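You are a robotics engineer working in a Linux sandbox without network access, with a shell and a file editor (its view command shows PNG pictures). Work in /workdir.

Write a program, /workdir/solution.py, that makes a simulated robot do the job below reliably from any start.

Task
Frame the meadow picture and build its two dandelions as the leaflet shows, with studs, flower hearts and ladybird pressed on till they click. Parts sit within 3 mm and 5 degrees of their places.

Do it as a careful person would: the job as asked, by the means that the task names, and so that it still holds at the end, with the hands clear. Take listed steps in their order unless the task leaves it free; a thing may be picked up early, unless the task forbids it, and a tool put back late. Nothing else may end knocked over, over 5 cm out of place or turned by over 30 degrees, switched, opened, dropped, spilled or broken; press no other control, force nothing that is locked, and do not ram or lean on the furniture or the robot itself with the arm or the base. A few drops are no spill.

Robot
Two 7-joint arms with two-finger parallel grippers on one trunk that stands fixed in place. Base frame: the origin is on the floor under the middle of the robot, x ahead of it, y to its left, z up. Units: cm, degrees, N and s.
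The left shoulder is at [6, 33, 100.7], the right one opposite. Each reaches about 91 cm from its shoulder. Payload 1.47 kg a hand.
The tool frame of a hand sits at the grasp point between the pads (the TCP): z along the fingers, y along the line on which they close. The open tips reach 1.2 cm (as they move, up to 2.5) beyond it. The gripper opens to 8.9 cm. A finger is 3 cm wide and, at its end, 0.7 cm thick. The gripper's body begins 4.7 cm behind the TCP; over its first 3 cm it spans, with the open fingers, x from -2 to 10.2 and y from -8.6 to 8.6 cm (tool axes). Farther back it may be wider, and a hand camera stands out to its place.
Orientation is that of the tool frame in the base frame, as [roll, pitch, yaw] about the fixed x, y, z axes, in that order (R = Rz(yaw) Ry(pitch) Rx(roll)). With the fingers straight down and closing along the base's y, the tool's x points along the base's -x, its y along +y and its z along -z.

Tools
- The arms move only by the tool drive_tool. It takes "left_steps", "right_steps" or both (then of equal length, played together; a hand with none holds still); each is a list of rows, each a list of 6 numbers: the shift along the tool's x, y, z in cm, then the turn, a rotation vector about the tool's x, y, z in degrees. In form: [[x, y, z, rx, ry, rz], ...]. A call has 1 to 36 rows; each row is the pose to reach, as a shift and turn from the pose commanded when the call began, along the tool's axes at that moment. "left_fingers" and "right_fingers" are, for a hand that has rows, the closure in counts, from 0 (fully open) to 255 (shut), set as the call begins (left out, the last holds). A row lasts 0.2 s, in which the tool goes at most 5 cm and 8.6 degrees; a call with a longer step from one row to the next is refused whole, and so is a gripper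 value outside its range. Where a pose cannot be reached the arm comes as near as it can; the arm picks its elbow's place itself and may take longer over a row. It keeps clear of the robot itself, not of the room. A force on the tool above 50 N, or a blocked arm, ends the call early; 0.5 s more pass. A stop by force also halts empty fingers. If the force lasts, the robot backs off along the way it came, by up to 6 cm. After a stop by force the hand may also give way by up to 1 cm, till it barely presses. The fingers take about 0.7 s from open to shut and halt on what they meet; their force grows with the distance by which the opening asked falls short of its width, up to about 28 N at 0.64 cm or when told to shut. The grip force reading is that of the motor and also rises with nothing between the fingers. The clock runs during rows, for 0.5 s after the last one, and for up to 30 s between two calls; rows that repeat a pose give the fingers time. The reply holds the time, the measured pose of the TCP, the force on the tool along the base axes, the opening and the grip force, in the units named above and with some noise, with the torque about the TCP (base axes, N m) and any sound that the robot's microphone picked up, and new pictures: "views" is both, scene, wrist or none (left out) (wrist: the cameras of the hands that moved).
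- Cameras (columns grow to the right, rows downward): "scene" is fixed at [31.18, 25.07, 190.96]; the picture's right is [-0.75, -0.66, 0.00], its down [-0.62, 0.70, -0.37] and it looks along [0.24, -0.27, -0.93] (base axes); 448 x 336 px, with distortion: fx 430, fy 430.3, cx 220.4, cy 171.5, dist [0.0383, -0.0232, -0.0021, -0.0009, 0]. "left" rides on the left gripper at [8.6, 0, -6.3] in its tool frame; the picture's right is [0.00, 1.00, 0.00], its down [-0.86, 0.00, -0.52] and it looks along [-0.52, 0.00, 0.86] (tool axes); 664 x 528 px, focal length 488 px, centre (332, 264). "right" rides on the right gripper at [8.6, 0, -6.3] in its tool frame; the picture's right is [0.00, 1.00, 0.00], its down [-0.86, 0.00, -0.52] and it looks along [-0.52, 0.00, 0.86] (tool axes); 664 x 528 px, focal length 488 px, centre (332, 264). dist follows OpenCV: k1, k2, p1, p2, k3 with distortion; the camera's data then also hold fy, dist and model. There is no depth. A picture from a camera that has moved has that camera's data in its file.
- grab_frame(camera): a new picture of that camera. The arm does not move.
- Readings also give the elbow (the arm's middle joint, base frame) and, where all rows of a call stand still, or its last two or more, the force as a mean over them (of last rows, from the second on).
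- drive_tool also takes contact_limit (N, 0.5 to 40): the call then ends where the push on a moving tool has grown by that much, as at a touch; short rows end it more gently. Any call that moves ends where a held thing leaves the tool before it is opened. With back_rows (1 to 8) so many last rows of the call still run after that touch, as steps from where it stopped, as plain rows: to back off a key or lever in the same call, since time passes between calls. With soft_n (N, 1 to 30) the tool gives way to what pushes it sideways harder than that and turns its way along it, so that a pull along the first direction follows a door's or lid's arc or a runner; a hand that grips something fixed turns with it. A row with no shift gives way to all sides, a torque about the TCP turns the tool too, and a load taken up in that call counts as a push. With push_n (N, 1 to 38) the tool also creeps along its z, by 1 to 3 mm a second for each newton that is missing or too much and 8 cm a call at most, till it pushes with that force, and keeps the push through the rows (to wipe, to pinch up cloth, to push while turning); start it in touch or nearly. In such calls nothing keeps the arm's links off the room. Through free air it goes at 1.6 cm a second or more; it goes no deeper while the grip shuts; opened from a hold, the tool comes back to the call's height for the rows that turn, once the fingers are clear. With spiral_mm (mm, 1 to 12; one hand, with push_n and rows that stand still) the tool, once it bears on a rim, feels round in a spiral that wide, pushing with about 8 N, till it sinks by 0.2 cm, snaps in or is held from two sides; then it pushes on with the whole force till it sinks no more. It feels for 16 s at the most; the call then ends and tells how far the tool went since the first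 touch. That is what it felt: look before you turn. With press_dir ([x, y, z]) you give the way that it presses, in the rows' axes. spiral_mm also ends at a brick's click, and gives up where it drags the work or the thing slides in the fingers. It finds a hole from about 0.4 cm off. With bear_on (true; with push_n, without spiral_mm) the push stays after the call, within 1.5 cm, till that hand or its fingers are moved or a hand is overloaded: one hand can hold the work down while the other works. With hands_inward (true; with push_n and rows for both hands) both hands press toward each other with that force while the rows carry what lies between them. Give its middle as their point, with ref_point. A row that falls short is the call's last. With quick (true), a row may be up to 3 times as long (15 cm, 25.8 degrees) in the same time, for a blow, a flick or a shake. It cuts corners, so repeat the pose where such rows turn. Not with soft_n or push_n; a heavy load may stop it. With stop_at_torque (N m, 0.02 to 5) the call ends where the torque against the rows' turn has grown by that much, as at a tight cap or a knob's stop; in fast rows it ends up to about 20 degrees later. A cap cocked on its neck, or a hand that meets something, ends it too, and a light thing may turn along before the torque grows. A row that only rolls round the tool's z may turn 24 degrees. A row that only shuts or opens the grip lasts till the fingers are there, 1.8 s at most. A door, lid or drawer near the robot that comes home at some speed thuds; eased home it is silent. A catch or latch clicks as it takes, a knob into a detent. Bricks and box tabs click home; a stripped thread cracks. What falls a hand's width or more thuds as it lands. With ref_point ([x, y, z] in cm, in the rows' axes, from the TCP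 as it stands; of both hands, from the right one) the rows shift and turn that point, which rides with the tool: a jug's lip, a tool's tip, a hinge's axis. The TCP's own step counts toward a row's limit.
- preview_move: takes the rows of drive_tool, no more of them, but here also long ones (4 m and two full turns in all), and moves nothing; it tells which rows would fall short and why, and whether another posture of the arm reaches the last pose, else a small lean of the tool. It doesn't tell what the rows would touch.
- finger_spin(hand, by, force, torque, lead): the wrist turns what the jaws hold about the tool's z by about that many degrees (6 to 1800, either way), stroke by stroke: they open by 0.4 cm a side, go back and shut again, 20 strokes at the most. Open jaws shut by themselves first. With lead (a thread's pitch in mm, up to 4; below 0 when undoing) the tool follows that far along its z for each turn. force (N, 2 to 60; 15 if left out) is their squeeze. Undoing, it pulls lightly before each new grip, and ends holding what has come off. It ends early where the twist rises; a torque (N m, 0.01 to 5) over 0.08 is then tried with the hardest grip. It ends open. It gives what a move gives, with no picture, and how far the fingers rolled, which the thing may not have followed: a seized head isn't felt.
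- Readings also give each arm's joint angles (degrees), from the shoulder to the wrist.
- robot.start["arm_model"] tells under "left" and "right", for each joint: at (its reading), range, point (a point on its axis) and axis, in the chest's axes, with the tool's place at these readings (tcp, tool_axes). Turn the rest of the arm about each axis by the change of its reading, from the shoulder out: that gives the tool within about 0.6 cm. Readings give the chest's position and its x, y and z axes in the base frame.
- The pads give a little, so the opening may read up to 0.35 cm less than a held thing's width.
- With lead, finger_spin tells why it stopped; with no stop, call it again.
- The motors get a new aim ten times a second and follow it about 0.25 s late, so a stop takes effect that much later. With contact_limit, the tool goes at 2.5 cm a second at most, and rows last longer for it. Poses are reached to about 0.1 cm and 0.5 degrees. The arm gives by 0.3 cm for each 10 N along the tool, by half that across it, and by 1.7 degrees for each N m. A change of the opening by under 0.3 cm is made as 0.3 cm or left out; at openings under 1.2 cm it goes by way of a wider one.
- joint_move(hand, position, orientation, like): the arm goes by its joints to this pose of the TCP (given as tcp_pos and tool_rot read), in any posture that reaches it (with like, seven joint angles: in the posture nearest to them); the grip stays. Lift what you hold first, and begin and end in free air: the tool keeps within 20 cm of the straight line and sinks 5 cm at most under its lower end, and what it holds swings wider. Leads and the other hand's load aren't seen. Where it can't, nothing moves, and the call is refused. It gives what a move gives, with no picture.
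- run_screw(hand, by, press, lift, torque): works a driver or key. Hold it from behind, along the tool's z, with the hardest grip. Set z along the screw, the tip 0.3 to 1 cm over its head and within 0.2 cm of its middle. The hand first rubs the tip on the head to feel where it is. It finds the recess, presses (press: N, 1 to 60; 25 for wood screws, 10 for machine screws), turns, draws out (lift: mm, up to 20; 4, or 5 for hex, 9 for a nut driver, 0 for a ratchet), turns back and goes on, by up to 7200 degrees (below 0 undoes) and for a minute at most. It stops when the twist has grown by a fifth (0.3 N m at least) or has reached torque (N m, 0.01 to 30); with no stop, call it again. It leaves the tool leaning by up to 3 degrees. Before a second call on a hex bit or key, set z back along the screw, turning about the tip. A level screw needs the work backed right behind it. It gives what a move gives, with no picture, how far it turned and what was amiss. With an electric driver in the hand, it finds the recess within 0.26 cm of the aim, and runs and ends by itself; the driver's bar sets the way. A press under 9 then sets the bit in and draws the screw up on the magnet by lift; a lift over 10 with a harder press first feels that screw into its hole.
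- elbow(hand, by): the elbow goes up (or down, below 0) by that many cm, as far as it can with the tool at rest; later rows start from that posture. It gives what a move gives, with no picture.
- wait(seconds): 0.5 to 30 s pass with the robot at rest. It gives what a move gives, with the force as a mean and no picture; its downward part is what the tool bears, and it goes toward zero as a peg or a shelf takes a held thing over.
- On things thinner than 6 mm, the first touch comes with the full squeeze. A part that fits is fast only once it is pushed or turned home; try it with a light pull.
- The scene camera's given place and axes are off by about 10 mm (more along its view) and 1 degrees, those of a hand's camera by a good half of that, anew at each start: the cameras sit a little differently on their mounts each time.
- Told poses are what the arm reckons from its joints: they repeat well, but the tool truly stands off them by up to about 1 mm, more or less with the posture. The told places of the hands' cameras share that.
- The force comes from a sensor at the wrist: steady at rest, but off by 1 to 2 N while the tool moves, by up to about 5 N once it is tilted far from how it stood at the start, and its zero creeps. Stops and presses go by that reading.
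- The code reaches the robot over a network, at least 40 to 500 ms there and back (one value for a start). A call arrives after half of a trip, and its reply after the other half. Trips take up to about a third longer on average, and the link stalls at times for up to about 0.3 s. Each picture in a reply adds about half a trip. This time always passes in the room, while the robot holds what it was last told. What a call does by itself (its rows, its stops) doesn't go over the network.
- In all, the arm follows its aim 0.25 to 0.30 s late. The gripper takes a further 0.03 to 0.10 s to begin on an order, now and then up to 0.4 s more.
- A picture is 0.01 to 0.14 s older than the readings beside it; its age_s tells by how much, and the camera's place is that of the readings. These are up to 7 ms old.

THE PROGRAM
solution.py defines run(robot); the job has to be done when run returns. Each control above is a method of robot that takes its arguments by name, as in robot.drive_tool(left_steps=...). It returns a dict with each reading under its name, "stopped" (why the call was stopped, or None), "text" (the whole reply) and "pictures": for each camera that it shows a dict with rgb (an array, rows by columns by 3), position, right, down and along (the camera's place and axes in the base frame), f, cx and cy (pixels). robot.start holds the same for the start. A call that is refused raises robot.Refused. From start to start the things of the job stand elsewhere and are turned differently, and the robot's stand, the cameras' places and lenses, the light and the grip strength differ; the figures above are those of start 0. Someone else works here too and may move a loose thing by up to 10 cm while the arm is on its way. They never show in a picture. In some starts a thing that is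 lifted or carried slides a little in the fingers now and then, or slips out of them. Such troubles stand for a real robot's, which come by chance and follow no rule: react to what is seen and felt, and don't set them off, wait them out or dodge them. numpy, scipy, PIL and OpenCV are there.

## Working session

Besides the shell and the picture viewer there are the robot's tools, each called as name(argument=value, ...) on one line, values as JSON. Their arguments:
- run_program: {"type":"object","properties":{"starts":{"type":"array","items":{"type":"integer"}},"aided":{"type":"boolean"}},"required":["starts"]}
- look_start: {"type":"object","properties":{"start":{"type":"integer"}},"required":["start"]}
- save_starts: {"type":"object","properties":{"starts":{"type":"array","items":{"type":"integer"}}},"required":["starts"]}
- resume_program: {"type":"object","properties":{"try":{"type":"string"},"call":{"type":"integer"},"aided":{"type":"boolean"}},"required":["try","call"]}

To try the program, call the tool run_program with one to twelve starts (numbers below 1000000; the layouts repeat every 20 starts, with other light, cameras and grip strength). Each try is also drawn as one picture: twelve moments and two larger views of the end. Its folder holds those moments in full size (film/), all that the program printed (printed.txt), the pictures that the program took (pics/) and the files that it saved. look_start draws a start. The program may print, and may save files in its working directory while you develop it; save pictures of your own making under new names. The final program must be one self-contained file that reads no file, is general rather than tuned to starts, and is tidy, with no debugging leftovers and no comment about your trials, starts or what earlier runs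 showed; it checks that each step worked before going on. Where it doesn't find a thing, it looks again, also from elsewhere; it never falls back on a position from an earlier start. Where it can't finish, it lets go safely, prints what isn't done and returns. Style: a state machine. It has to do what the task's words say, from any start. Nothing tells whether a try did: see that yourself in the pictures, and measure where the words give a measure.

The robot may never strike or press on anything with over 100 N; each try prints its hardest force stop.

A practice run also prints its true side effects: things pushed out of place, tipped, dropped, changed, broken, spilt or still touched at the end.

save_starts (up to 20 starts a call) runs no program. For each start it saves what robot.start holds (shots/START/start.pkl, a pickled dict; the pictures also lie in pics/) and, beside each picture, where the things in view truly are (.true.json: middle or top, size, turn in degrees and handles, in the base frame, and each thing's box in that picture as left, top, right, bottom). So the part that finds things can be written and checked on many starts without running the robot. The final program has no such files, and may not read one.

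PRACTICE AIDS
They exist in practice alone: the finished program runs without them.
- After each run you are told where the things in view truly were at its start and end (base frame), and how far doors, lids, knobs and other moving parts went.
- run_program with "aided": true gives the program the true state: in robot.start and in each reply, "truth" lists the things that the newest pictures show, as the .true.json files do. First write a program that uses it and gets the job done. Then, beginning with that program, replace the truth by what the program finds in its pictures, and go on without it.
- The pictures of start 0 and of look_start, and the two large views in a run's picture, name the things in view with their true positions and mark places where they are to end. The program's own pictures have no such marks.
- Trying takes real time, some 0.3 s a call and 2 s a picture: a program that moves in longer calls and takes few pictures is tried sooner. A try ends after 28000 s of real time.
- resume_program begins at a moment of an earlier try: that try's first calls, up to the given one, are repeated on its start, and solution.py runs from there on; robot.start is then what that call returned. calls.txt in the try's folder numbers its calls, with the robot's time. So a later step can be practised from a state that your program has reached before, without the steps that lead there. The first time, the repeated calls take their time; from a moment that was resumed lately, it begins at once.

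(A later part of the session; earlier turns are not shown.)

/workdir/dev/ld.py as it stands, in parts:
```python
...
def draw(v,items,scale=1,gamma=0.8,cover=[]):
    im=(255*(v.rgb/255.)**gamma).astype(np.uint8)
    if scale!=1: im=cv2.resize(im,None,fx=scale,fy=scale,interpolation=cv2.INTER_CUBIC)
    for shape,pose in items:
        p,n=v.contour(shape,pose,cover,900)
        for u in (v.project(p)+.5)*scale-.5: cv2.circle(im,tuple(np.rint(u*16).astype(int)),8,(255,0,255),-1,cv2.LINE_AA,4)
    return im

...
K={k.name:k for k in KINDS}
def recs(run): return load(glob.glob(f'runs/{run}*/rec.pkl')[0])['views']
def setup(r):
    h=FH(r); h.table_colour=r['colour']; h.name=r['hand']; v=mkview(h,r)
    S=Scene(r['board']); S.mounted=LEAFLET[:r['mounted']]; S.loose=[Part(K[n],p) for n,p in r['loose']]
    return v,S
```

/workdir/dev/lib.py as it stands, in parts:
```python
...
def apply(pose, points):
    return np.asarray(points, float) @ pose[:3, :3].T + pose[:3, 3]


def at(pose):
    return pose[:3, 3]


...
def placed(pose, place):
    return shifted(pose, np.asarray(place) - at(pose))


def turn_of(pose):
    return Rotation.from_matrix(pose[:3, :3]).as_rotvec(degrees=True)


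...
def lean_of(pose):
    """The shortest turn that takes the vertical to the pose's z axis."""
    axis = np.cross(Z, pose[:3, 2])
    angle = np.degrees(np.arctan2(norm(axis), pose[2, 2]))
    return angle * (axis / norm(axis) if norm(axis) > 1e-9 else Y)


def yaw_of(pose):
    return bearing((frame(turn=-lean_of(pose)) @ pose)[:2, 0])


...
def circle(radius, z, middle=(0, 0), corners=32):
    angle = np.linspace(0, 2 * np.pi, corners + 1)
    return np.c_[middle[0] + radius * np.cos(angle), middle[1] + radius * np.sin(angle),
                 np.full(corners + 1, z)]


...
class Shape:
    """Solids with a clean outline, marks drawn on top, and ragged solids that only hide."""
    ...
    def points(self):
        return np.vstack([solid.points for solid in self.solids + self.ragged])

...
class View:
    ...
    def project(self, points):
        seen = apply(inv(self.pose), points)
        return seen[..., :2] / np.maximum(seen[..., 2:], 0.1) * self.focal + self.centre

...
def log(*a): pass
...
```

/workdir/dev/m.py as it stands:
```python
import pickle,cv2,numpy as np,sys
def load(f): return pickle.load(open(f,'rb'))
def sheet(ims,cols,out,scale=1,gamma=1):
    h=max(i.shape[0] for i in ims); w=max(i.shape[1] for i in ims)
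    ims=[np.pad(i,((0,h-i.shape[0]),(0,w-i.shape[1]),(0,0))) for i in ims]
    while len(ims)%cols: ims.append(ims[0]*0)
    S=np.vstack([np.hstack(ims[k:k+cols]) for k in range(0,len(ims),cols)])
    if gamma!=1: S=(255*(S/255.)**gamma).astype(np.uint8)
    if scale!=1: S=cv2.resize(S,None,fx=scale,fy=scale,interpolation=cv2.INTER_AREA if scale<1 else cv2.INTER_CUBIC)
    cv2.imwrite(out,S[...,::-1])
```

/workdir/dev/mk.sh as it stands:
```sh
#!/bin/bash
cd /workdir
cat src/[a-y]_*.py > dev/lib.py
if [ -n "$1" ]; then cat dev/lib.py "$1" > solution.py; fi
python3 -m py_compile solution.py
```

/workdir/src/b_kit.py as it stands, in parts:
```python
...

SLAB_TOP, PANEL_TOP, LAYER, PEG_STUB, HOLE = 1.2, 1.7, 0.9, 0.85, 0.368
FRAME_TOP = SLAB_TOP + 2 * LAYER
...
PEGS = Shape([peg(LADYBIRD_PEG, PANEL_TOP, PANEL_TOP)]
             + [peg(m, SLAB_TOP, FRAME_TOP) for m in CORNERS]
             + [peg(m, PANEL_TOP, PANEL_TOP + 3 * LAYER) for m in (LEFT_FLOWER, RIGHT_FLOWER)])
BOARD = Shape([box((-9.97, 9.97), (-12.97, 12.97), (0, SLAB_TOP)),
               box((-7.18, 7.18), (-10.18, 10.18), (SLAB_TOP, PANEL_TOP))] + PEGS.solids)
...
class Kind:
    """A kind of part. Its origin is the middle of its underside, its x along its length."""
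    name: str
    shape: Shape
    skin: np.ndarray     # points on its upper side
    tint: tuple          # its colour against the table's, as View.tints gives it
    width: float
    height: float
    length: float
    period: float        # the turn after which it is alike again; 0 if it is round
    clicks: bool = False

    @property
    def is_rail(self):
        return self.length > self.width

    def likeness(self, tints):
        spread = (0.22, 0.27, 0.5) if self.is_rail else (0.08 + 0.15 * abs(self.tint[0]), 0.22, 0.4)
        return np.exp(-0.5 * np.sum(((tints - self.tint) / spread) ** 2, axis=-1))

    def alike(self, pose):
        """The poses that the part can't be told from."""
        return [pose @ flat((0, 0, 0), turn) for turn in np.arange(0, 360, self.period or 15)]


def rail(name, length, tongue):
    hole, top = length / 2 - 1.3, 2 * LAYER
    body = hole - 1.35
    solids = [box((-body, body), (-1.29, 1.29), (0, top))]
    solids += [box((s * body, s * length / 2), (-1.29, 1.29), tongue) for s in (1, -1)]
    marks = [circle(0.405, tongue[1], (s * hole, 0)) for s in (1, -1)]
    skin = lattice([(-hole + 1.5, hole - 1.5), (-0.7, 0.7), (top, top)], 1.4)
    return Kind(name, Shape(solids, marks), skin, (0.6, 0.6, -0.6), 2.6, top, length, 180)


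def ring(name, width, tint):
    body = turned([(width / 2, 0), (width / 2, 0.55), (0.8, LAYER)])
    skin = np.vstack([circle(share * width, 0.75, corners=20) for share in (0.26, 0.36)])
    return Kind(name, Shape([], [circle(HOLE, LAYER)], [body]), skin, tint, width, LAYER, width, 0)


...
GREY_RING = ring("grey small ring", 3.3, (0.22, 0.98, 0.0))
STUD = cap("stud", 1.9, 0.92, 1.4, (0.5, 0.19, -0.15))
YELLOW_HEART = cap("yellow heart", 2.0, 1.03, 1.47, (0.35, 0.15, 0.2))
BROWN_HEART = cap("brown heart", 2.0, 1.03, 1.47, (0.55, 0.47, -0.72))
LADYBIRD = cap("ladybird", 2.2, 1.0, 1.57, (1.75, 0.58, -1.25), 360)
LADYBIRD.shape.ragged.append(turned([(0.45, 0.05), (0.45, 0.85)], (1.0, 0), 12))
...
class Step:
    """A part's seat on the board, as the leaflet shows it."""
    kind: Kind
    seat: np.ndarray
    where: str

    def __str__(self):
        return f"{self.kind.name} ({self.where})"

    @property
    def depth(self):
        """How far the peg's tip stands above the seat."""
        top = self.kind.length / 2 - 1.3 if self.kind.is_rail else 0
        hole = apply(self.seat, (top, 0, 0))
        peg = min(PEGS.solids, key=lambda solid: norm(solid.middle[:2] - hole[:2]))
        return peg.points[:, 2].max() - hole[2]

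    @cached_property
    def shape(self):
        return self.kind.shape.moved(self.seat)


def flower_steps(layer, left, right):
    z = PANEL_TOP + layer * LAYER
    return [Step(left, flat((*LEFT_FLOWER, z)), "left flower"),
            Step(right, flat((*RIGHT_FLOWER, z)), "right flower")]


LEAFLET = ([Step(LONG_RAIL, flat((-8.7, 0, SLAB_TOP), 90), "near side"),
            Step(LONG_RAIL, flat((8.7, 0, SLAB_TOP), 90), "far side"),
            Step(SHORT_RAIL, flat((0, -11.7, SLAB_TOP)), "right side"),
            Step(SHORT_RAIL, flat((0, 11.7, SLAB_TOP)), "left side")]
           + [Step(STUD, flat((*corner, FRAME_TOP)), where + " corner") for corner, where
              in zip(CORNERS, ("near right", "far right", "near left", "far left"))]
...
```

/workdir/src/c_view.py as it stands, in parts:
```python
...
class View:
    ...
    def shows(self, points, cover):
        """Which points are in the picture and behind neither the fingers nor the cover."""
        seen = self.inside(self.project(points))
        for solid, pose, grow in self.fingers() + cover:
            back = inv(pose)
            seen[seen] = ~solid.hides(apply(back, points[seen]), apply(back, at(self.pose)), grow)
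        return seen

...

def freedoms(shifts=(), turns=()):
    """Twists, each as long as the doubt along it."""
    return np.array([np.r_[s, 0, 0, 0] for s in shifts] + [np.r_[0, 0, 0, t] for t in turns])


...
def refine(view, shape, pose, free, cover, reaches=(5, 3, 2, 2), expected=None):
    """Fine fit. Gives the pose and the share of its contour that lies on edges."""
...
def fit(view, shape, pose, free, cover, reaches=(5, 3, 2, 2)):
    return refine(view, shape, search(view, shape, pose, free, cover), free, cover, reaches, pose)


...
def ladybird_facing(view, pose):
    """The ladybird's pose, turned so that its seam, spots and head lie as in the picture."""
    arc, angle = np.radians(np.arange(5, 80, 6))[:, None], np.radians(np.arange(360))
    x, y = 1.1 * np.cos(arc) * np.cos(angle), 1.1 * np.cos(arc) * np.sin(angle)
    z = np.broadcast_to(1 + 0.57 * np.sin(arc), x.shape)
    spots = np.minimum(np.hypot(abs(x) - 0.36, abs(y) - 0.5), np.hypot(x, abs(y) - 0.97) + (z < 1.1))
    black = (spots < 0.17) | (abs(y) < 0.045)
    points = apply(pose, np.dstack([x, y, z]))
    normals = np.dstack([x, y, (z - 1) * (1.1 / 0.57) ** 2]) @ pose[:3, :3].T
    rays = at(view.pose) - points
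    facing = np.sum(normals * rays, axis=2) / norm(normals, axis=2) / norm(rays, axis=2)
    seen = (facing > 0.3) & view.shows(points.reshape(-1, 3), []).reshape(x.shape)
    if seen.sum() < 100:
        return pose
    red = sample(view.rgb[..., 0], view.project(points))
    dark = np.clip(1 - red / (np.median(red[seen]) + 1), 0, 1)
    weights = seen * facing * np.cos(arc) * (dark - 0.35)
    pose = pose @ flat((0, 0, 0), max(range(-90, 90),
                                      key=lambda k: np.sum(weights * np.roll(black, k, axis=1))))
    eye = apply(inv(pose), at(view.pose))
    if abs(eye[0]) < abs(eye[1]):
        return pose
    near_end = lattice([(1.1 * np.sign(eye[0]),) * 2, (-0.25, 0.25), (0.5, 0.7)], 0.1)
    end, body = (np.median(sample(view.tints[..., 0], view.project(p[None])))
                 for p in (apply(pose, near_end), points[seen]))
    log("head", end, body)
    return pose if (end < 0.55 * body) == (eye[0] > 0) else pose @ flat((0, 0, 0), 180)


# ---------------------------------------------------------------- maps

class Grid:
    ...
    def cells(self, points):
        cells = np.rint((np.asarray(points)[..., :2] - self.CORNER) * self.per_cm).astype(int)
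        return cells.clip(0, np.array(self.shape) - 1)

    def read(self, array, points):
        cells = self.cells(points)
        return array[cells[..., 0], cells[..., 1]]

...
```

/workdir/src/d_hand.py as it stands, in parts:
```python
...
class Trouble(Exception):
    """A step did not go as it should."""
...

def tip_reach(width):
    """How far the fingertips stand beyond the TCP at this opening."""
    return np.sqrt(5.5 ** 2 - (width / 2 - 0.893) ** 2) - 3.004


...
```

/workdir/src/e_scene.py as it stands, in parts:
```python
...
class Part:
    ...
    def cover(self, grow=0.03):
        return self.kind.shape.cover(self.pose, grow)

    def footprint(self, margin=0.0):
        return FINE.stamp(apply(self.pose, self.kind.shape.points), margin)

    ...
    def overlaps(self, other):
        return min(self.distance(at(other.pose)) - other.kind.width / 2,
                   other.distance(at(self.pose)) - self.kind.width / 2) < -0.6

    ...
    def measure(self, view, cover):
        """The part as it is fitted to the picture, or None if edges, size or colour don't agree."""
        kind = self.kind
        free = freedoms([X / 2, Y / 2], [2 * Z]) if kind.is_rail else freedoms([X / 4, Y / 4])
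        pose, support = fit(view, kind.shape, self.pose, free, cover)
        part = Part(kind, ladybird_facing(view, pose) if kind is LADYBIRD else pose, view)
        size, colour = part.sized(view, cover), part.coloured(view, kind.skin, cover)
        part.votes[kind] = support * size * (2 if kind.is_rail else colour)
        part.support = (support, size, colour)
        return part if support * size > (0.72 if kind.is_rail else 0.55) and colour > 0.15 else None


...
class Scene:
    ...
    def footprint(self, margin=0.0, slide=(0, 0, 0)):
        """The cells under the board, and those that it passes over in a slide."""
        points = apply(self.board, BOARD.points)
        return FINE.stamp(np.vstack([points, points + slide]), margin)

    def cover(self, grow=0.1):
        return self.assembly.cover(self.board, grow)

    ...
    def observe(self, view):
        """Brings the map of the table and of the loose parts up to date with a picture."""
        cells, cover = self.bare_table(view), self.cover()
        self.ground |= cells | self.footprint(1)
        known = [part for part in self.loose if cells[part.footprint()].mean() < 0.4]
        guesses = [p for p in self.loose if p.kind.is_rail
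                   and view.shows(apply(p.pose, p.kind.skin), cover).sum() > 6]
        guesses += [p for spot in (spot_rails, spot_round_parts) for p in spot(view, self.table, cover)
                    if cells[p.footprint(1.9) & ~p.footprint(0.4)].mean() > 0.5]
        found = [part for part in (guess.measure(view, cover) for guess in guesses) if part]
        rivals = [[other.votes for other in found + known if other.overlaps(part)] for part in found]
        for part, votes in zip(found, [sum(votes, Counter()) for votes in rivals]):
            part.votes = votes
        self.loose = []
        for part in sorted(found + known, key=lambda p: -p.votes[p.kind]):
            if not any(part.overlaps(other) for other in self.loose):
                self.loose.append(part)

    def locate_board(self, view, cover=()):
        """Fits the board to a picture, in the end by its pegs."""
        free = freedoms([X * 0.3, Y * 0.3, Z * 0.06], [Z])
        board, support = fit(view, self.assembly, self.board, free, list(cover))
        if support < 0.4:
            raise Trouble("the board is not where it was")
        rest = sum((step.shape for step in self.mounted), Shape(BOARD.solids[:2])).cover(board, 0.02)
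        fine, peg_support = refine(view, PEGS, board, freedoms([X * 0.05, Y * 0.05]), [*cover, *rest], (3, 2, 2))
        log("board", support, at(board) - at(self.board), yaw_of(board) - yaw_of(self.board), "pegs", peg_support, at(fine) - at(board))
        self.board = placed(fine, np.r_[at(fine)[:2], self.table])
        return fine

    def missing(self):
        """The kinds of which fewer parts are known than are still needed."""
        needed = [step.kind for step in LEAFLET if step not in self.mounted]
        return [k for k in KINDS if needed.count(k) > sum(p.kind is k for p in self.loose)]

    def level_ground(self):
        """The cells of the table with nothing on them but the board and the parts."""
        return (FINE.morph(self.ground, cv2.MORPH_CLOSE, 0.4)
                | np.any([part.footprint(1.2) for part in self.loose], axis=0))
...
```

View /workdir/v/s1.png

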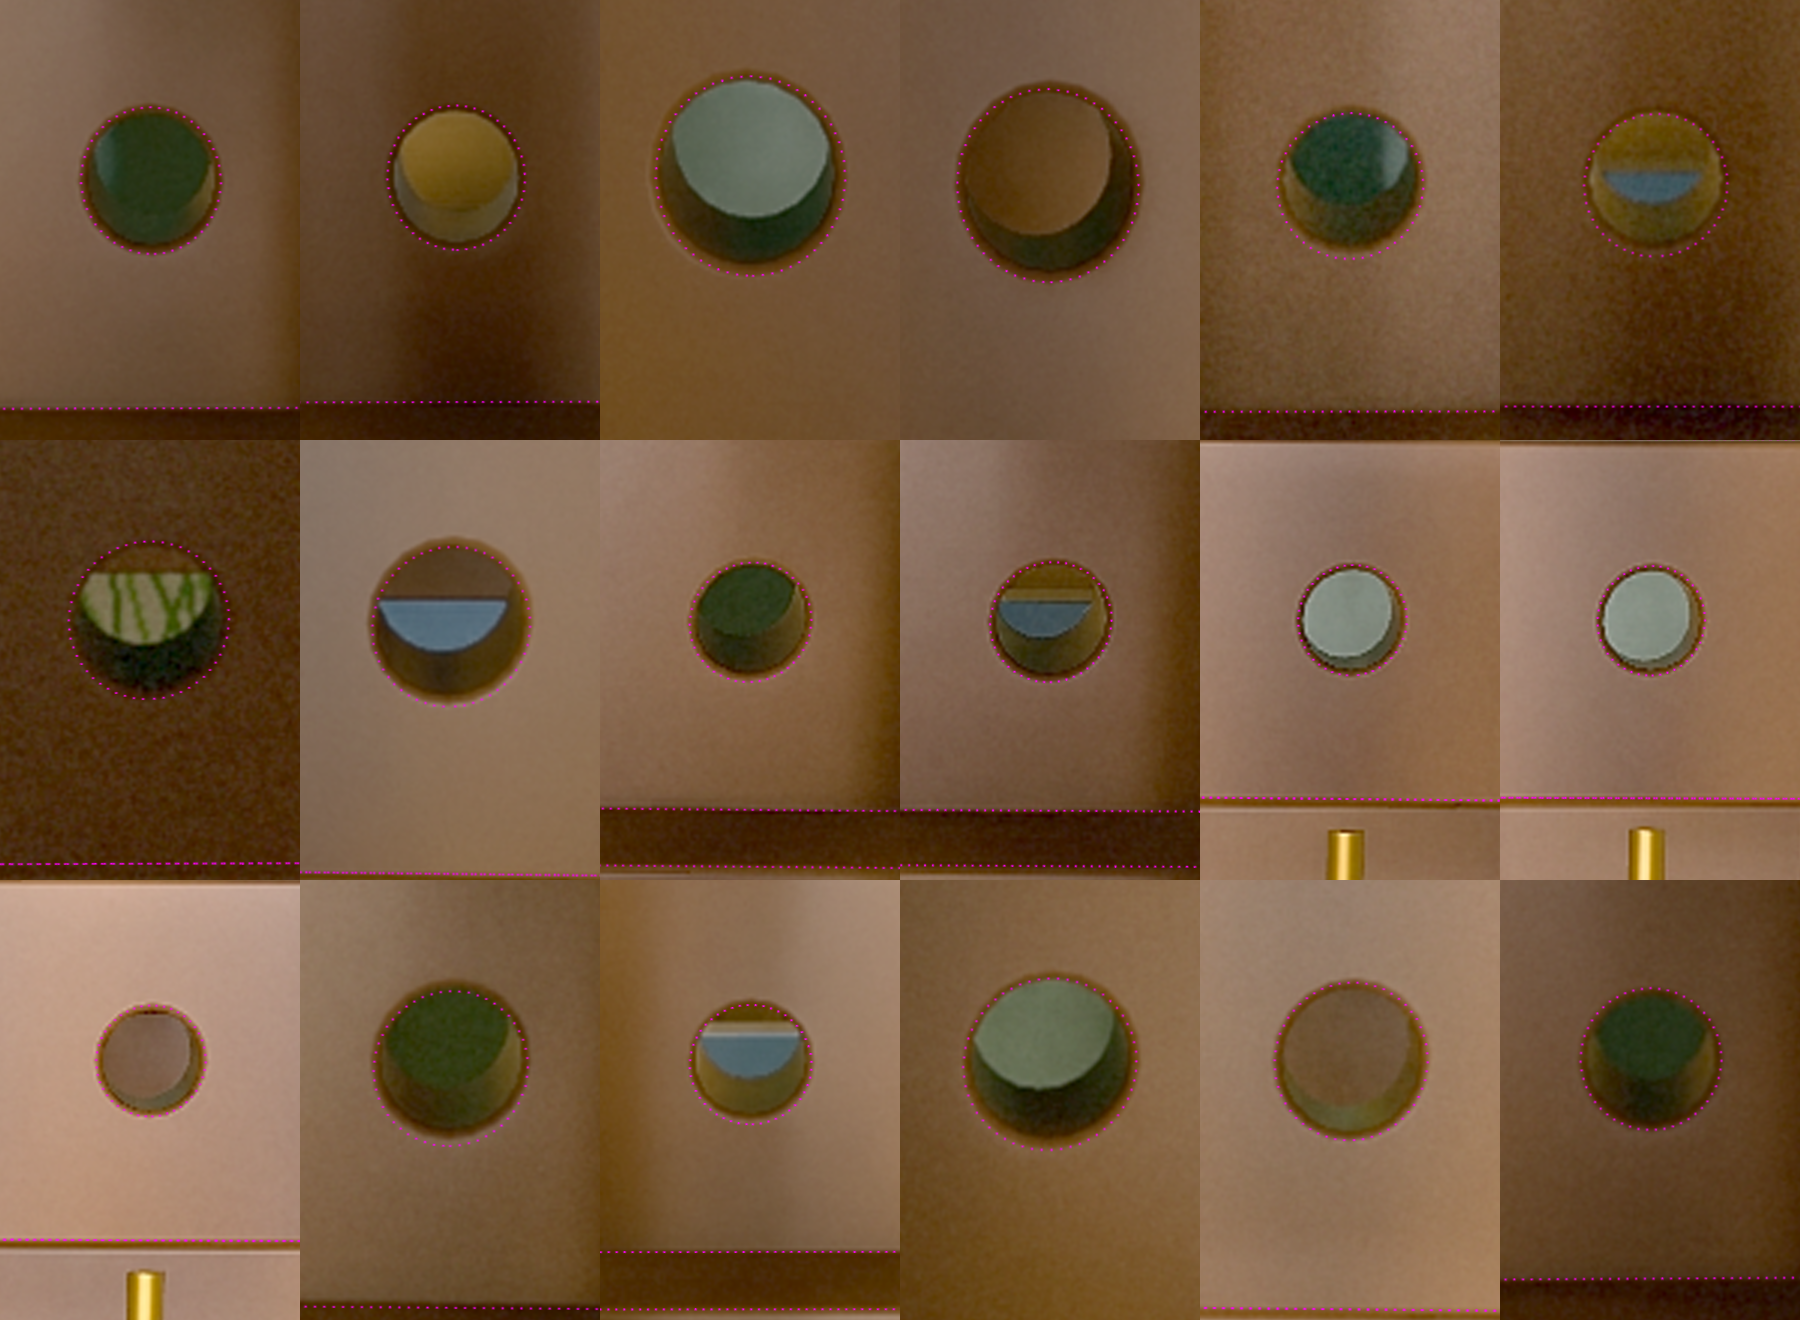

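```bash
cd /workdir && grep -h SLIDE runs/022_start2/printed.txt runs/022_start0/printed.txt runs/022_start5/printed.txt; ls runs/022_start2 | grep -v "ck_\|dbg_"; ls runs/022_start2/film
```

```text
SLIDE | call 106 pic 27 t 241 [-16.5, 0.0, 0.0]
SLIDE | call 95 pic 25 t 212 [-6.0, -3.0, 0.0]
SLIDE | call 177 pic 39 t 371 [-4.5, -6.0, 0.0]
SLIDE | call 96 pic 25 t 205 [-7.5, 0.0, 0.0]
SLIDE | call 212 pic 44 t 409 [-7.5, -3.0, 0.0]
calls.txt
film
film.png
pics
printed.txt
rec.pkl
solution.py
start.pkl
00_0s.png
01_43s.png
02_77s.png
03_118s.png
04_169s.png
05_235s.png
06_294s.png
07_413s.png
08_568s.png
09_741s.png
10_822s.png
11_890s.png
```

View /workdir/runs/022_start2/film.png

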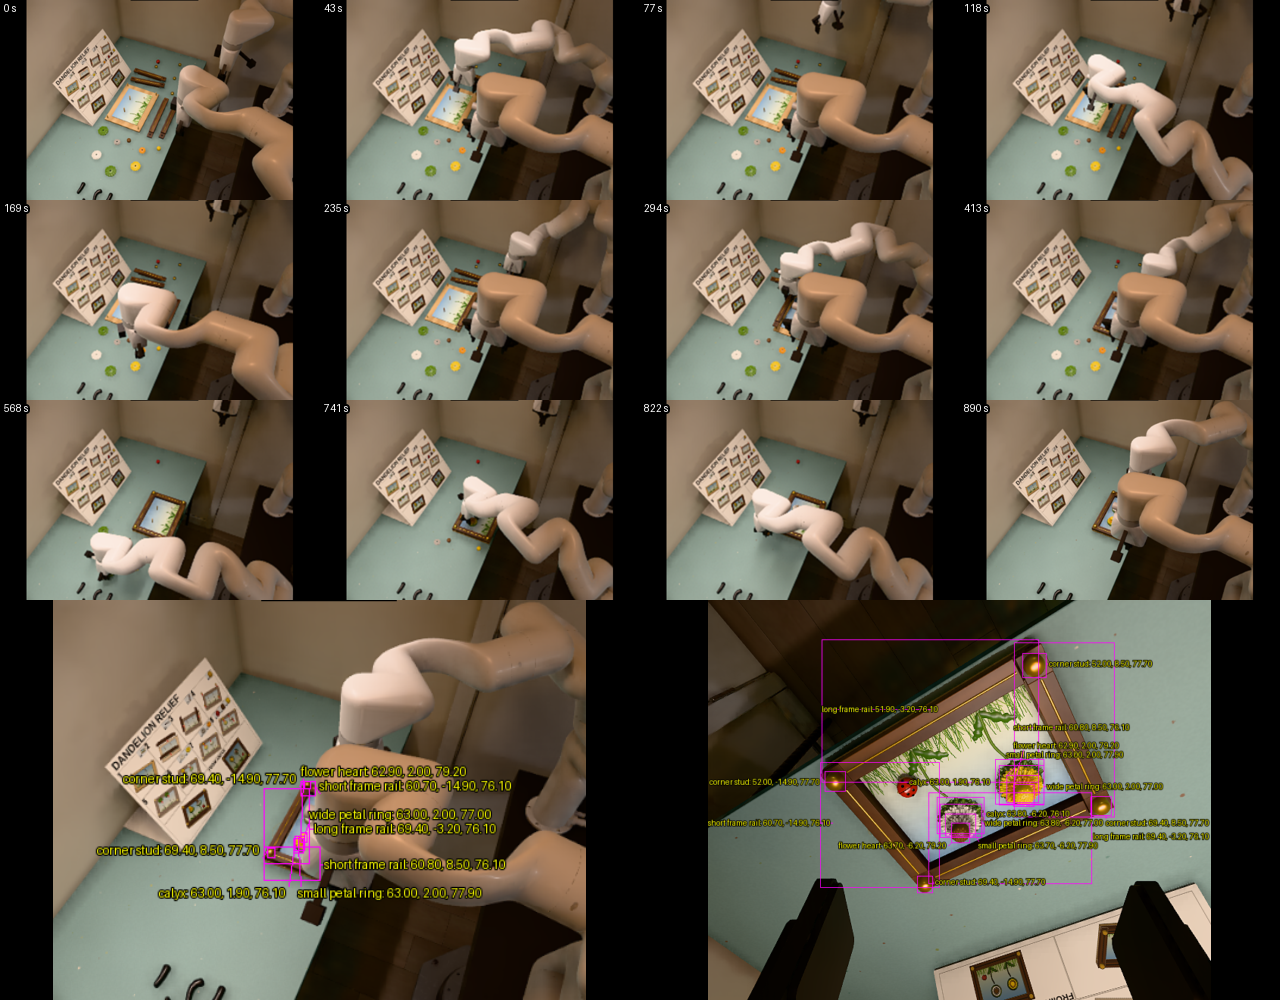

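```bash
cd /workdir && cp -r src src_old2 && python3 - <<'E'
def sub(f,*pairs):
    s=open(f).read()
    for a,b in pairs:
        assert s.count(a)==1,(f,a,s.count(a))
        s=s.replace(a,b)
    open(f,'w').write(s)
sub('src/b_kit.py',
('body = hole - 1.35','body = hole - 1.37'),
('''SLAB_TOP, PANEL_TOP, LAYER, PEG_STUB, HOLE = 1.2, 1.7, 0.9, 0.85, 0.368''','''SLAB_TOP, PANEL_TOP, LAYER, PEG_STUB = 1.2, 1.7, 0.9, 0.85'''),
('circle(HOLE, LAYER)','circle(0.368, LAYER)'),
('''    clicks: bool = False

''','''    clicks: bool = False
    holes: tuple = ((0, 0, 0),)    # where the pegs go in

'''),
('''    return Kind(name, Shape(solids, marks), skin, (0.6, 0.6, -0.6), 2.6, top, length, 180)''',
'''    return Kind(name, Shape(solids, marks), skin, (0.6, 0.6, -0.6), 2.6, top, length, 180,
                holes=((hole, 0, tongue[0]), (-hole, 0, tongue[0])))'''),
('''    @property
    def depth(self):
        """How far the peg's tip stands above the seat."""
        top = self.kind.length / 2 - 1.3 if self.kind.is_rail else 0
        hole = apply(self.seat, (top, 0, 0))
        peg = min(PEGS.solids, key=lambda solid: norm(solid.middle[:2] - hole[:2]))
        return peg.points[:, 2].max() - hole[2]
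''','''    @cached_property
    def pegs(self):
        return Shape([min(PEGS.solids, key=lambda solid: norm(solid.middle[:2] - hole[:2]))
                      for hole in apply(self.seat, self.kind.holes)])

    @property
    def depth(self):
        """How far the part sinks from the peg's tip to its seat."""
        return self.pegs.points[:, 2].max() - apply(self.seat, self.kind.holes[0])[2]
'''),
('0.92, 1.4,','0.92, 1.406,'),('1.03, 1.47, (0.35','1.03, 1.48, (0.35'),('1.03, 1.47, (0.55','1.03, 1.485, (0.55'),('1.0, 1.57,','1.0, 1.585,'))
sub('src/c_view.py',
('''def freedoms(shifts=(), turns=()):
    """Twists, each as long as the doubt along it."""
    return np.array([np.r_[s, 0, 0, 0] for s in shifts] + [np.r_[0, 0, 0, t] for t in turns])
''','''def freedoms(shifts=(), turns=(), pivot=(0, 0, 0)):
    """Twists, each as long as the doubt along it."""
    return np.array([np.r_[s, 0, 0, 0] for s in shifts]
                    + [np.r_[np.cross(pivot, np.radians(t)), t] for t in turns])
'''),
('''# ---------------------------------------------------------------- maps''','''def held_pose(view, kind, grip):
    """The held part's pose, which may have slid or pivoted between the pads; or None."""
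    pose, side = view.tool @ grip, view.tool[:3, 1]
    ray = at(view.tool) - at(view.pose)
    ray, across = ray / norm(ray), np.cross(ray, side) / norm(ray)
    if kind.is_rail:
        free = freedoms([pose[:3, 0] * 0.3, side * 0.15, pose[:3, 2] * 0.15],
                        [side * 3, pose[:3, 2] * 0.4, pose[:3, 0] * 0.5], at(view.tool) - at(pose))
    else:
        free = freedoms([across * 0.3, side * 0.15, ray * (0.1 if kind.clicks else 0.02)], [side / 2])
    for _ in range(2):
        pose, support = fit(view, kind.shape, pose, free, [])
        log("grip", support, at(inv(view.tool) @ pose) - at(grip), turn_of(inv(view.tool @ grip) @ pose))
        if support > 0.8:
            break
    if support < 0.6:
        return None
    if kind.is_rail:
        return refine(view, Shape(marks=kind.shape.marks), pose, freedoms([pose[:3, 0] * 0.05]), [], (3, 2))[0]
    return ladybird_facing(view, pose) if kind is LADYBIRD else pose


# ---------------------------------------------------------------- maps'''),
('''    log("head", end, body)
''',''))
sub('src/e_scene.py',
('''    def locate_board(self, view, cover=()):
        """Fits the board to a picture, in the end by its pegs."""
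        free = freedoms([X * 0.3, Y * 0.3, Z * 0.06], [Z])
        board, support = fit(view, self.assembly, self.board, free, list(cover))
        if support < 0.4:
            raise Trouble("the board is not where it was")
        rest = sum((step.shape for step in self.mounted), Shape(BOARD.solids[:2])).cover(board, 0.02)
        fine, peg_support = refine(view, PEGS, board, freedoms([X * 0.05, Y * 0.05]), [*cover, *rest], (3, 2, 2))
        log("board", support, at(board) - at(self.board), yaw_of(board) - yaw_of(self.board), "pegs", peg_support, at(fine) - at(board))
        self.board = placed(fine, np.r_[at(fine)[:2], self.table])
        return fine
''','''    def locate_board(self, view, cover=()):
        """Fits the board to a picture, in the end without its parts, which have play."""
        free = freedoms([X * 0.3, Y * 0.3, Z * 0.06], [Z])
        board, support = fit(view, self.assembly, self.board, free, list(cover))
        if support < 0.4:
            raise BoardMoved("the board is not where it was")
        parts = sum((step.shape for step in self.mounted), Shape()).cover(board, 0.1)
        fine, s2 = refine(view, BOARD, board, freedoms([X * 0.05, Y * 0.05], [Z * 0.25]), [*cover, *parts], (3, 2, 2))
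        log("board", support, at(board) - at(self.board), yaw_of(board) - yaw_of(self.board), "bare", s2, at(fine) - at(board), yaw_of(fine) - yaw_of(board))
        self.board = placed(fine, np.r_[at(fine)[:2], self.table])
        return fine

    def locate_seat(self, view, step, cover):
        """The seat's pose, in the end by its own pegs."""
        board = self.locate_board(view, cover)
        rest = sum((done.shape for done in self.mounted), Shape(BOARD.solids[:2])).cover(board, 0.02)
        fine, support = fit(view, step.pegs, board, freedoms([X * 0.06, Y * 0.06]), cover + rest, (3, 2, 2))
        log("pegs", support, at(fine) - at(board))
        return (fine if support > 0.5 else board) @ step.seat
'''),
('''        guesses = [p for p in self.loose if p.kind.is_rail
                   and view.shows(apply(p.pose, p.kind.skin), cover).sum() > 6]
        guesses += [p for spot in (spot_rails, spot_round_parts) for p in spot(view, self.table, cover)
                    if cells[p.footprint(1.9) & ~p.footprint(0.4)].mean() > 0.5]
        found = [part for part in (guess.measure(view, cover) for guess in guesses) if part]
''','''        guesses = [p for spot in (spot_rails, spot_round_parts) for p in spot(view, self.table, cover)
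                   if cells[p.footprint(1.9) & ~p.footprint(0.4)].mean() > 0.5]
        found = [part for part in (guess.measure(view, cover) for guess in guesses) if part]
        guesses = [p for p in self.loose if not any(p.kind is q.kind and p.overlaps(q) for q in found)
                   and view.shows(apply(p.pose, p.kind.skin), cover).sum() > (6 if p.kind.is_rail else 30)]
        found += [part for part in (guess.measure(view, cover) for guess in guesses) if part]
'''),
('''        return part if support * size > (0.72 if kind.is_rail else 0.55) and colour > 0.15 else None''',
'''        shaped = support * size > (0.72 if kind.is_rail else 0.55)
        return part if shaped and colour > (0.02 if self.votes else 0.15) else None'''))
sub('src/d_hand.py',
('''def tip_reach''','''class BoardMoved(Trouble):
    """The board has to be found anew."""


def tip_reach'''))
E
dev/mk.sh; cat > dev/t23.py <<'E'
from ld import *
import os,lib
def things(t): return t['things'] if isinstance(t,dict) else t
def fmt(a): return a if isinstance(a,str) else str(np.round(np.asarray(a,float),2).tolist())
lib.log=lambda *a: print(*[fmt(x) for x in a],end=' | ')
for run in [os.path.basename(x) for a in sys.argv[1:] for x in sorted(glob.glob(f'runs/{a}*'))]:
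    D=load(f'runs/{run}/rec.pkl'); R=D['views']; T=dict(D['truth'])
    for k,r in enumerate(R):
        if r['state']=='mount' and r['grip'] is not None:
            v,S=setup(r); kind=K[r['kind']]; print(run[-1],k,kind.name[:10],end=' ')
            p=held_pose(v,kind,r['grip'])
            if p is None: print('NONE'); continue
            want=apply(p,Z*kind.height/2); t=min(things(T[k]),key=lambda t:norm(t['centre']-want))
            print('T',(v.tool[:3,:3].T@(t['centre']-want)).round(2),'%.1f'%norm(lean_of(p)),t['tilt'],end=' | ')
            S.locate_seat(v,LEAFLET[r['mounted']],kind.shape.cover(p,.1)); print()
E
python3 dev/t23.py 022_start0 022_start2 022_start4 022_start5 | sed 's/0\.\([0-9]\)/.\1/g; s/, /,/g'
```

```text
0 22 long rail grip .83 [.08,-.01,-.03] [-.05,.4,.03] | T [-.04  .03 -.01] .6 0 | board .99 [-.04,.01,.0] -.03 bare .99 [-.0,.0,.0] .0 | pegs 1.0 [-.0,.01,.0] | 
0 28 long rail grip .83 [.03,-.01,.08] [-.03,.33,-.03] | T [-.01 -.04  .09] .5 0 | board .85 [-.02,-.01,-.02] -.02 bare .84 [.0,.0,.0] .0 | pegs 1.0 [-.0,-.02,.0] | 
0 31 short rail grip .93 [.04,-.01,.29] [.01,3.16,.07] | T [ .01  .06 -.03] 3.2 3 | board .87 [-.11,-.02,.03] .28 bare .91 [-.01,-.0,.0] .01 | pegs .96 [.02,.02,.0] | 
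0 34 short rail grip .75 [-.03,-.0,.14] [-.09,-.31,-.2] | grip .76 [-.04,-.0,.17] [-.16,-.32,-.23] | T [ .05 -.05 -.01] .2 6 | board .93 [.05,.0,.01] .11 bare .91 [-.0,.01,.0] -.18 | pegs .92 [.04,.03,.0] | 
0 37 stud grip .94 [.03,-.02,-.09] [-.0,-.31,.0] | T [-.09  .01  .05] .4 0 | board .71 [-.19,-.04,-.04] .02 bare .91 [-.06,.04,.0] .01 | pegs 1.0 [.16,.0,.0] | 
0 42 stud grip .98 [.04,-.02,-.01] [.0,-.02,-.0] | T [0.   .06 .04] .2 0 | board .74 [.01,-.03,-.02] -.12 bare .73 [.01,.0,.0] .14 | pegs 1.0 [-.08,.0,.0] | 
0 45 stud grip .93 [.02,-.02,-.03] [.0,-.15,.0] | T [-.09  .03  .05] .2 0 | board .85 [-.01,-.1,-.09] .56 bare .96 [.06,.01,.0] .14 | pegs 1.0 [-.01,.03,.0] | 
0 48 stud grip .97 [.04,-.03,-.1] [.0,-.26,.0] | T [-.09  .02  .1 ] .3 0 | board .91 [.19,.07,-.02] .0 bare .84 [.01,-.01,.0] -.0 | pegs 1.0 [.03,-.02,.0] | 
0 51 calyx grip 1.0 [.01,-.01,.02] [.0,-.03,-.0] | T [-.06  .1   .09] .2 0 | board .89 [.24,.18,.01] -.68 bare 1.0 [-.0,-.01,.0] .11 | pegs 1.0 [.0,.0,.0] | 
0 54 calyx grip 1.0 [-.0,-.01,-.0] [.0,-.11,.0] | T [-.01 -.04  .12] .1 0 | board .96 [-.03,-.03,-.01] -.07 bare .95 [-.02,-.0,.0] .03 | pegs 1.0 [-.0,.01,.0] | 
0 57 yellow wid grip 1.0 [.01,-.01,.02] [-.0,.1,.0] | T [-.17  .03  .09] .3 0 | board .83 [.03,-.0,-.0] .08 bare .99 [-.0,-.0,.0] .04 | pegs 1.0 [-.0,.02,.0] | 
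0 60 white wide grip 1.0 [-.24,-.02,-.31] [.0,-.5,.0] | T [ .24  .05 -.12] .4 0 | board .96 [.05,-.02,.03] -.02 bare .99 [.0,.01,.0] -.01 | pegs .94 [-.05,.03,.0] | 
0 61 white wide grip 1.0 [.0,-.01,-.01] [-.0,-.21,.0] | T [ .42 -.03 -.38] .1 3 | board .92 [.01,-.02,.0] -.05 bare .98 [-.02,-.0,.0] .02 | pegs 1.0 [-.04,.03,.0] | 
0 64 orange sma grip 1.0 [-.02,-.01,-.02] [-.0,-.0,.0] | T [-.11  .07  .06] .2 0 | board .85 [.07,-.01,.03] .29 bare .98 [-.0,.0,.0] .02 | pegs .89 [-.01,.02,.0] | 
2 24 long rail grip .88 [.02,.03,.19] [.09,1.39,.18] | T [ .07 -.08 -.14] 1.3 0 | board .96 [.01,.08,.01] .15 bare .96 [-.0,.0,.0] .0 | pegs 1.0 [.0,.0,.0] | 
2 30 long rail grip .82 [.05,.01,-.03] [-.0,-.07,.15] | T [ .07  .03 -0.  ] .1 0 | board .92 [-.04,-.03,.06] .16 bare .93 [.0,-.0,.0] .01 | pegs 1.0 [-.01,.0,.0] | 
2 33 short rail grip .94 [.07,-.01,.02] [-.12,.89,.08] | T [.04 .07 .05] .8 0 | board .94 [-.06,.03,-.01] -.04 bare 1.0 [.01,-.01,.0] .08 | pegs .97 [.01,-.01,.0] | 
2 34 short rail grip .94 [-.04,.02,-.09] [-.13,-1.37,.26] | T [ .1   .03 -.05] 1.5 3 | board .96 [.01,-.02,.08] .07 bare .98 [.0,.01,.0] -.07 | pegs .97 [.0,.01,.0] | 
2 37 short rail grip 1.0 [.05,.0,-.02] [-.07,.01,.25] | T [ .08  .03 -.02] .1 0 | board .82 [.08,-.0,.05] -.39 bare 1.0 [-.0,-.02,.0] .2 | pegs 1.0 [-.02,.01,.0] | 
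2 40 stud grip .99 [.01,.0,-.04] [.0,-.05,-.0] | T [-.02 -.02 -.03] .2 0 | board .92 [-.15,-.01,-.07] -.22 bare .88 [-.01,-.01,.0] .04 | pegs 1.0 [.09,-.01,.0] | 
2 44 stud grip .97 [.1,-.02,-.12] [-.0,-.2,-.0] | T [-.07 -.02  .04] .1 1 | board .99 [.2,.12,.01] .23 bare .99 [-.01,-.0,.0] .05 | pegs 1.0 [.0,-.01,.0] | 
2 47 stud grip .99 [.08,-.01,-.02] [.0,-.02,-.0] | T [-.04 -.01 -.04] .3 0 | board .73 [.05,.04,-.0] -.08 bare .96 [-.0,-.03,.0] .24 | pegs 1.0 [.07,-.02,.0] | 
2 50 stud grip .92 [-.06,-.01,.01] [-.0,.13,.0] | T [-.05 -.04 -.05] .1 0 | board .86 [.18,-.09,.02] -.54 bare 1.0 [.01,-.05,.0] .28 | pegs 1.0 [-.0,.01,.0] | 
2 53 calyx grip 1.0 [-.01,.02,-.01] [.0,.1,.0] | T [ .02 -.08  .02] .1 0 | board .79 [.07,.17,.05] -.45 bare .96 [-.0,.01,.0] .19 | pegs 1.0 [.01,.01,.0] | 
2 57 calyx grip 1.0 [.0,.02,.01] [.0,.15,-.0] | T [0.   .01 .02] .3 0 | board .83 [-.01,.01,.01] .15 bare .95 [-.01,-.01,.0] .05 | pegs .99 [.0,.0,.0] | 
2 60 yellow wid grip 1.0 [-.01,.02,-.01] [.0,-.02,.0] | T [ .08 -.09 -.06] .4 0 | board .85 [-.03,-.02,.01] -.07 bare .99 [-.01,.0,.0] .05 | pegs 1.0 [-.0,-.01,.0] | 
2 63 white wide grip .92 [.0,.02,.0] [.0,-.12,-.0] | T [ 0.   -.05 -.03] .4 0 | board .71 [.04,.05,.02] -.12 bare .74 [.01,-.02,.0] .08 | pegs 1.0 [-.1,.02,.0] | 
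2 66 orange sma grip .82 [-.4,.34,-.53] [.0,.1,-.0] | T [ .44 -.28  .55] .2 0 | board .86 [.04,-.02,.04] -.12 bare .98 [-.01,.01,.0] .12 | pegs .92 [.01,.01,.0] | 
2 69 grey small grip .95 [.01,.01,.02] [.0,-.04,.0] | T [-.01  .01  0.  ] .3 0 | board .81 [-.05,-.06,-.01] .19 bare .97 [.01,-.01,.0] .12 | pegs .97 [-.0,.02,.0] | 
2 72 yellow hea grip .91 [.03,.02,-.11] [-.0,-.11,.0] | T [-.12  .02  .04] .3 1 | board .71 [-.01,-.01,.05] -.04 bare .99 [.01,.01,.0] .08 | pegs .89 [.0,.04,.0] | 
2 75 brown hear grip .91 [.02,.02,-.04] [.0,-.18,.0] | T [-.01 -.02  .05] .6 1 | board .86 [-.04,.04,.03] -.1 bare .99 [-.01,-.03,.0] .07 | pegs 1.0 [-.0,.02,.0] | 
2 79 ladybird grip .97 [.13,-.01,-.14] [.0,.09,.0] | T [-3.12 -6.73  2.15] .3 0 | board .77 [.13,.02,.08] -.0 bare .96 [.0,-.04,.0] .01 | pegs 1.0 [.02,-.02,.0] | 
4 25 long rail grip .85 [.01,-.01,-.02] [.03,-.06,.06] | T [-.04  .02  .01] .2 0 | board .98 [-.03,-.01,-.0] -.03 bare .98 [-.0,-.0,.0] -.0 | pegs 1.0 [.01,.01,.0] | 
4 32 long rail grip .85 [-.03,-.02,.13] [.18,.82,-.11] | T [-.06  .01 -.13] .8 0 | board .91 [-.03,.03,.03] .14 bare .94 [.0,.0,.0] .01 | pegs 1.0 [.0,-.01,.0] | 
4 35 short rail grip .82 [.04,-.02,.03] [.06,.56,.02] | T [-.02  .09 -.06] .7 0 | board .75 [-.05,-.08,.07] -.24 bare .9 [.02,.0,.0] .21 | pegs 1.0 [.04,.01,.0] | 
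4 38 short rail grip .96 [-.01,.01,-.1] [.16,-1.1,.24] | T [ .03 -.04  .12] 1.0 0 | board .93 [.0,.03,.07] -.28 bare .97 [-.01,-.02,.0] .1 | pegs .98 [-.0,.01,.0] | 
4 41 stud grip .96 [.09,-.03,-.1] [.0,-.28,-.0] | T [-.08 -.02  .08] .4 0 | board .74 [-.11,-.13,-.09] .39 bare .58 [-.04,.02,.0] -.05 | pegs 1.0 [.13,.03,.0] | 
4 44 stud grip .93 [.1,-.03,-.12] [.0,-.37,-.0] | T [-.13 -.03  .11] .4 0 | board .89 [.15,.09,.01] -.01 bare .98 [.01,.0,.0] .04 | pegs 1.0 [-.01,.0,.0] | 
4 47 stud grip .98 [-.03,-.01,-.01] [-.0,-.05,.0] | T [-.04  .03  .03] .2 0 | board .83 [-.09,.09,-.06] .26 bare .96 [-.03,-.05,.0] .03 | pegs 1.0 [.11,-.0,.0] | 
4 51 stud grip .97 [.09,-.02,.0] [.0,-.19,.0] | T [-.03  .02  .01] .2 0 | board .88 [.08,-.04,.02] -.19 bare .97 [-.01,-.0,.0] .13 | pegs 1.0 [.01,-.01,.0] | 
4 55 calyx grip 1.0 [-.02,-.02,-.02] [-.0,.02,.0] | T [-.04  .05 -.04] .2 0 | board .88 [.11,.05,.01] -.5 bare 1.0 [-.0,.01,.0] -.04 | pegs 1.0 [-.0,-.0,.0] | 
4 59 calyx grip 1.0 [.0,-.02,.0] [-.0,.02,-.0] | T [ .02 -.02 -.06] .1 0 | board .82 [.02,-.04,-.0] .14 bare .98 [-.01,.02,.0] -.03 | pegs 1.0 [-.01,.02,.0] | 
4 62 yellow wid grip 1.0 [-.02,-.02,-.02] [-.0,-.01,-.0] | T [ .04 -.01 -.08] .0 0 | board .79 [-.07,.03,-.04] -.16 bare .85 [-.01,.01,.0] .09 | pegs 1.0 [.01,-.01,.0] | 
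4 65 white wide grip .94 [-.01,-.02,-.01] [-.0,.03,.0] | T [-0.    .03 -.01] .3 0 | board .97 [.04,-.02,-.01] .11 bare 1.0 [-.0,.02,.0] -.02 | pegs 1.0 [.01,.01,.0] | 
4 68 orange sma grip 1.0 [-.01,-.01,-.01] [-.0,.02,.0] | T [-.04  .03 -.09] .2 0 | board .93 [-.02,-.02,-.04] -.06 bare .96 [-.01,.01,.0] .04 | pegs .98 [-.0,-.0,.0] | 
4 71 grey small grip .96 [-.02,-.02,-.02] [-.0,-.05,.0] | T [ .03 -.04 -.04] .1 0 | board .97 [.01,-.02,-.0] -.05 bare 1.0 [-.02,.01,.0] .13 | pegs .95 [-.01,.03,.0] | 
4 74 yellow hea grip .93 [.07,-.02,-.07] [.0,-.19,.0] | T [-.04 -.04  .04] .1 0 | board .91 [-.01,.0,.02] -.1 bare .97 [-.02,.0,.0] .13 | pegs 1.0 [-.02,.0,.0] | 
4 77 brown hear grip .95 [.04,-.01,-.07] [.0,-.15,.0] | T [-.03 -.05 -0.  ] .1 0 | board .96 [.17,-.06,.02] -.26 bare .99 [.0,.0,.0] -.01 | pegs 1.0 [-.01,.01,.0] | 
4 80 ladybird grip .98 [.1,-.02,-.1] [.0,.28,-.0] | T [-.09  .01  .09] .2 0 | board .86 [.02,-.04,-.01] .09 bare .99 [.02,.01,.0] -.08 | pegs 1.0 [-.01,-.02,.0] | 
5 22 long rail grip .85 [.11,.02,.45] [-.08,3.26,.04] | T [ .01 -.05 -.08] 3.0 3 | board .95 [-.02,-.02,-.06] -.01 bare .95 [.0,-.0,.0] -.0 | pegs .96 [-.0,-.01,.0] | 
5 28 long rail grip .85 [.02,.01,.01] [.02,-.33,-.03] | T [.02 .01 .06] .4 0 | board .79 [.02,.02,-.01] -.07 bare .78 [.0,.0,.0] .0 | pegs 1.0 [-.01,-.0,.0] | 
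5 31 short rail grip .91 [-.11,-.0,.09] [.18,.41,-.31] | T [-.01 -.04 -.03] .3 0 | board .83 [.03,-.05,.03] .31 bare .87 [-.0,-.0,.0] -.05 | pegs .92 [-.02,.01,.0] | 
5 32 short rail grip .91 [-.01,.0,.02] [.05,.15,.08] | T [ .03 -.03 -.01] .2 0 | board .8 [.04,-.05,.02] -.14 bare .84 [-.0,-.0,.0] -.05 | pegs .87 [-.03,.01,.0] | 
5 33 short rail grip .93 [-.01,.0,.0] [-.0,.02,.06] | T [ .04 -.04 -.04] .3 1 | board .81 [.02,.0,.01] -.11 bare .88 [.0,-.0,.0] -.07 | pegs .96 [-.04,.01,.0] | 
5 36 short rail grip .94 [-.03,.0,.05] [.24,.24,-.09] | T [.06 .05 .02] .5 0 | board .94 [-.04,.01,.03] .39 bare .92 [.01,-.0,.0] -.12 | pegs .96 [.04,.01,.0] | 
5 39 stud grip .93 [-.02,.01,-.03] [-.0,-.13,.0] | T [-.16 -.02  .04] .1 0 | board .78 [-.12,-.03,-.16] -.01 bare .96 [-.06,-.01,.0] .05 | pegs 1.0 [.14,-.01,.0] | 
5 42 stud grip .94 [.08,.0,-.03] [.0,-.23,-.0] | T [-.11 -.04  .14] .3 0 | board .79 [.18,.02,-.02] .07 bare .98 [-.05,-.02,.0] -.08 | pegs 1.0 [.05,.01,.0] | 
5 47 stud grip .93 [-.01,.02,-.07] [.0,-.08,.0] | T [-.13 -.06  .1 ] .2 0 | board .87 [-.05,.05,-.09] .23 bare .96 [-.02,-.03,.0] -.17 | pegs .97 [-.01,.04,.0] | 
5 50 stud grip .93 [.03,.0,.1] [.0,-.08,-.0] | T [-.06 -.06  .06] .1 2 | board .81 [.09,.03,-.03] -.16 bare .79 [-.02,-.0,.0] -.01 | pegs 1.0 [.01,-.02,.0] | 
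5 53 calyx grip 1.0 [.01,.01,.03] [-.0,.15,-.0] | T [-.11 -.01  .07] .4 0 | board .7 [.06,-.01,.05] -.05 bare .65 [.01,-.01,.0] .26 | pegs 1.0 [-.02,.01,.0] | 
5 57 calyx grip 1.0 [-.01,.02,-.02] [.0,.02,-.0] | T [-.02 -.04 -.01] .4 0 | board .77 [-.11,.02,-.03] -.02 bare .84 [.06,-.03,.0] -.03 | pegs .99 [.0,-.0,.0] | 
5 60 yellow wid grip 1.0 [.01,.02,.02] [-.0,-.02,.0] | T [-.1  -.03  .01] .4 0 | board .85 [.03,-.01,.0] .04 bare .98 [.01,.01,.0] .13 | pegs 1.0 [.01,-.01,.0] | 
5 63 white wide grip 1.0 [.01,.02,.01] [.0,-.15,-.0] | T [-.04  .01 -.02] .3 0 | board .85 [-.07,.04,-.01] .05 bare .96 [.03,-.01,.0] .01 | pegs 1.0 [-.02,-.01,.0] | 
5 66 orange sma grip .96 [.01,.02,.01] [-.0,.07,-.0] | T [-.07  0.    .03] .4 0 | board .78 [.07,-.01,.03] -.19 bare .86 [.01,.0,.0] .04 | pegs 1.0 [-.05,.0,.0] | 
```

```bash
cd /workdir && cat > dev/t24.py <<'E'
from ld import *
import os
crops=[]
for run in [os.path.basename(x) for a in sys.argv[1:] for x in sorted(glob.glob(f'runs/{a}*'))]:
    R=recs(run)
    for k,r in enumerate(R):
        if r['state']=='mount' and r['grip'] is not None and K[r['kind']].height==.9:
            v,S=setup(r); kind=K[r['kind']]; p=held_pose(v,kind,r['grip']); p0=v.tool@r['grip']
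            im=draw(v,[(kind.shape,p)] if p is not None else [],2,.6); u=v.project(apply(p0,Z*.9))*2; c=cv2.getRectSubPix(im,(200,200),tuple(u)); cv2.putText(c,f'{run[-2:]} {k}',(3,15),0,.5,(255,255,0),1); crops.append(c)
sheet(crops,9,'v/s1.png')
E
python3 dev/t24.py 022
```

```text
(no output)
```

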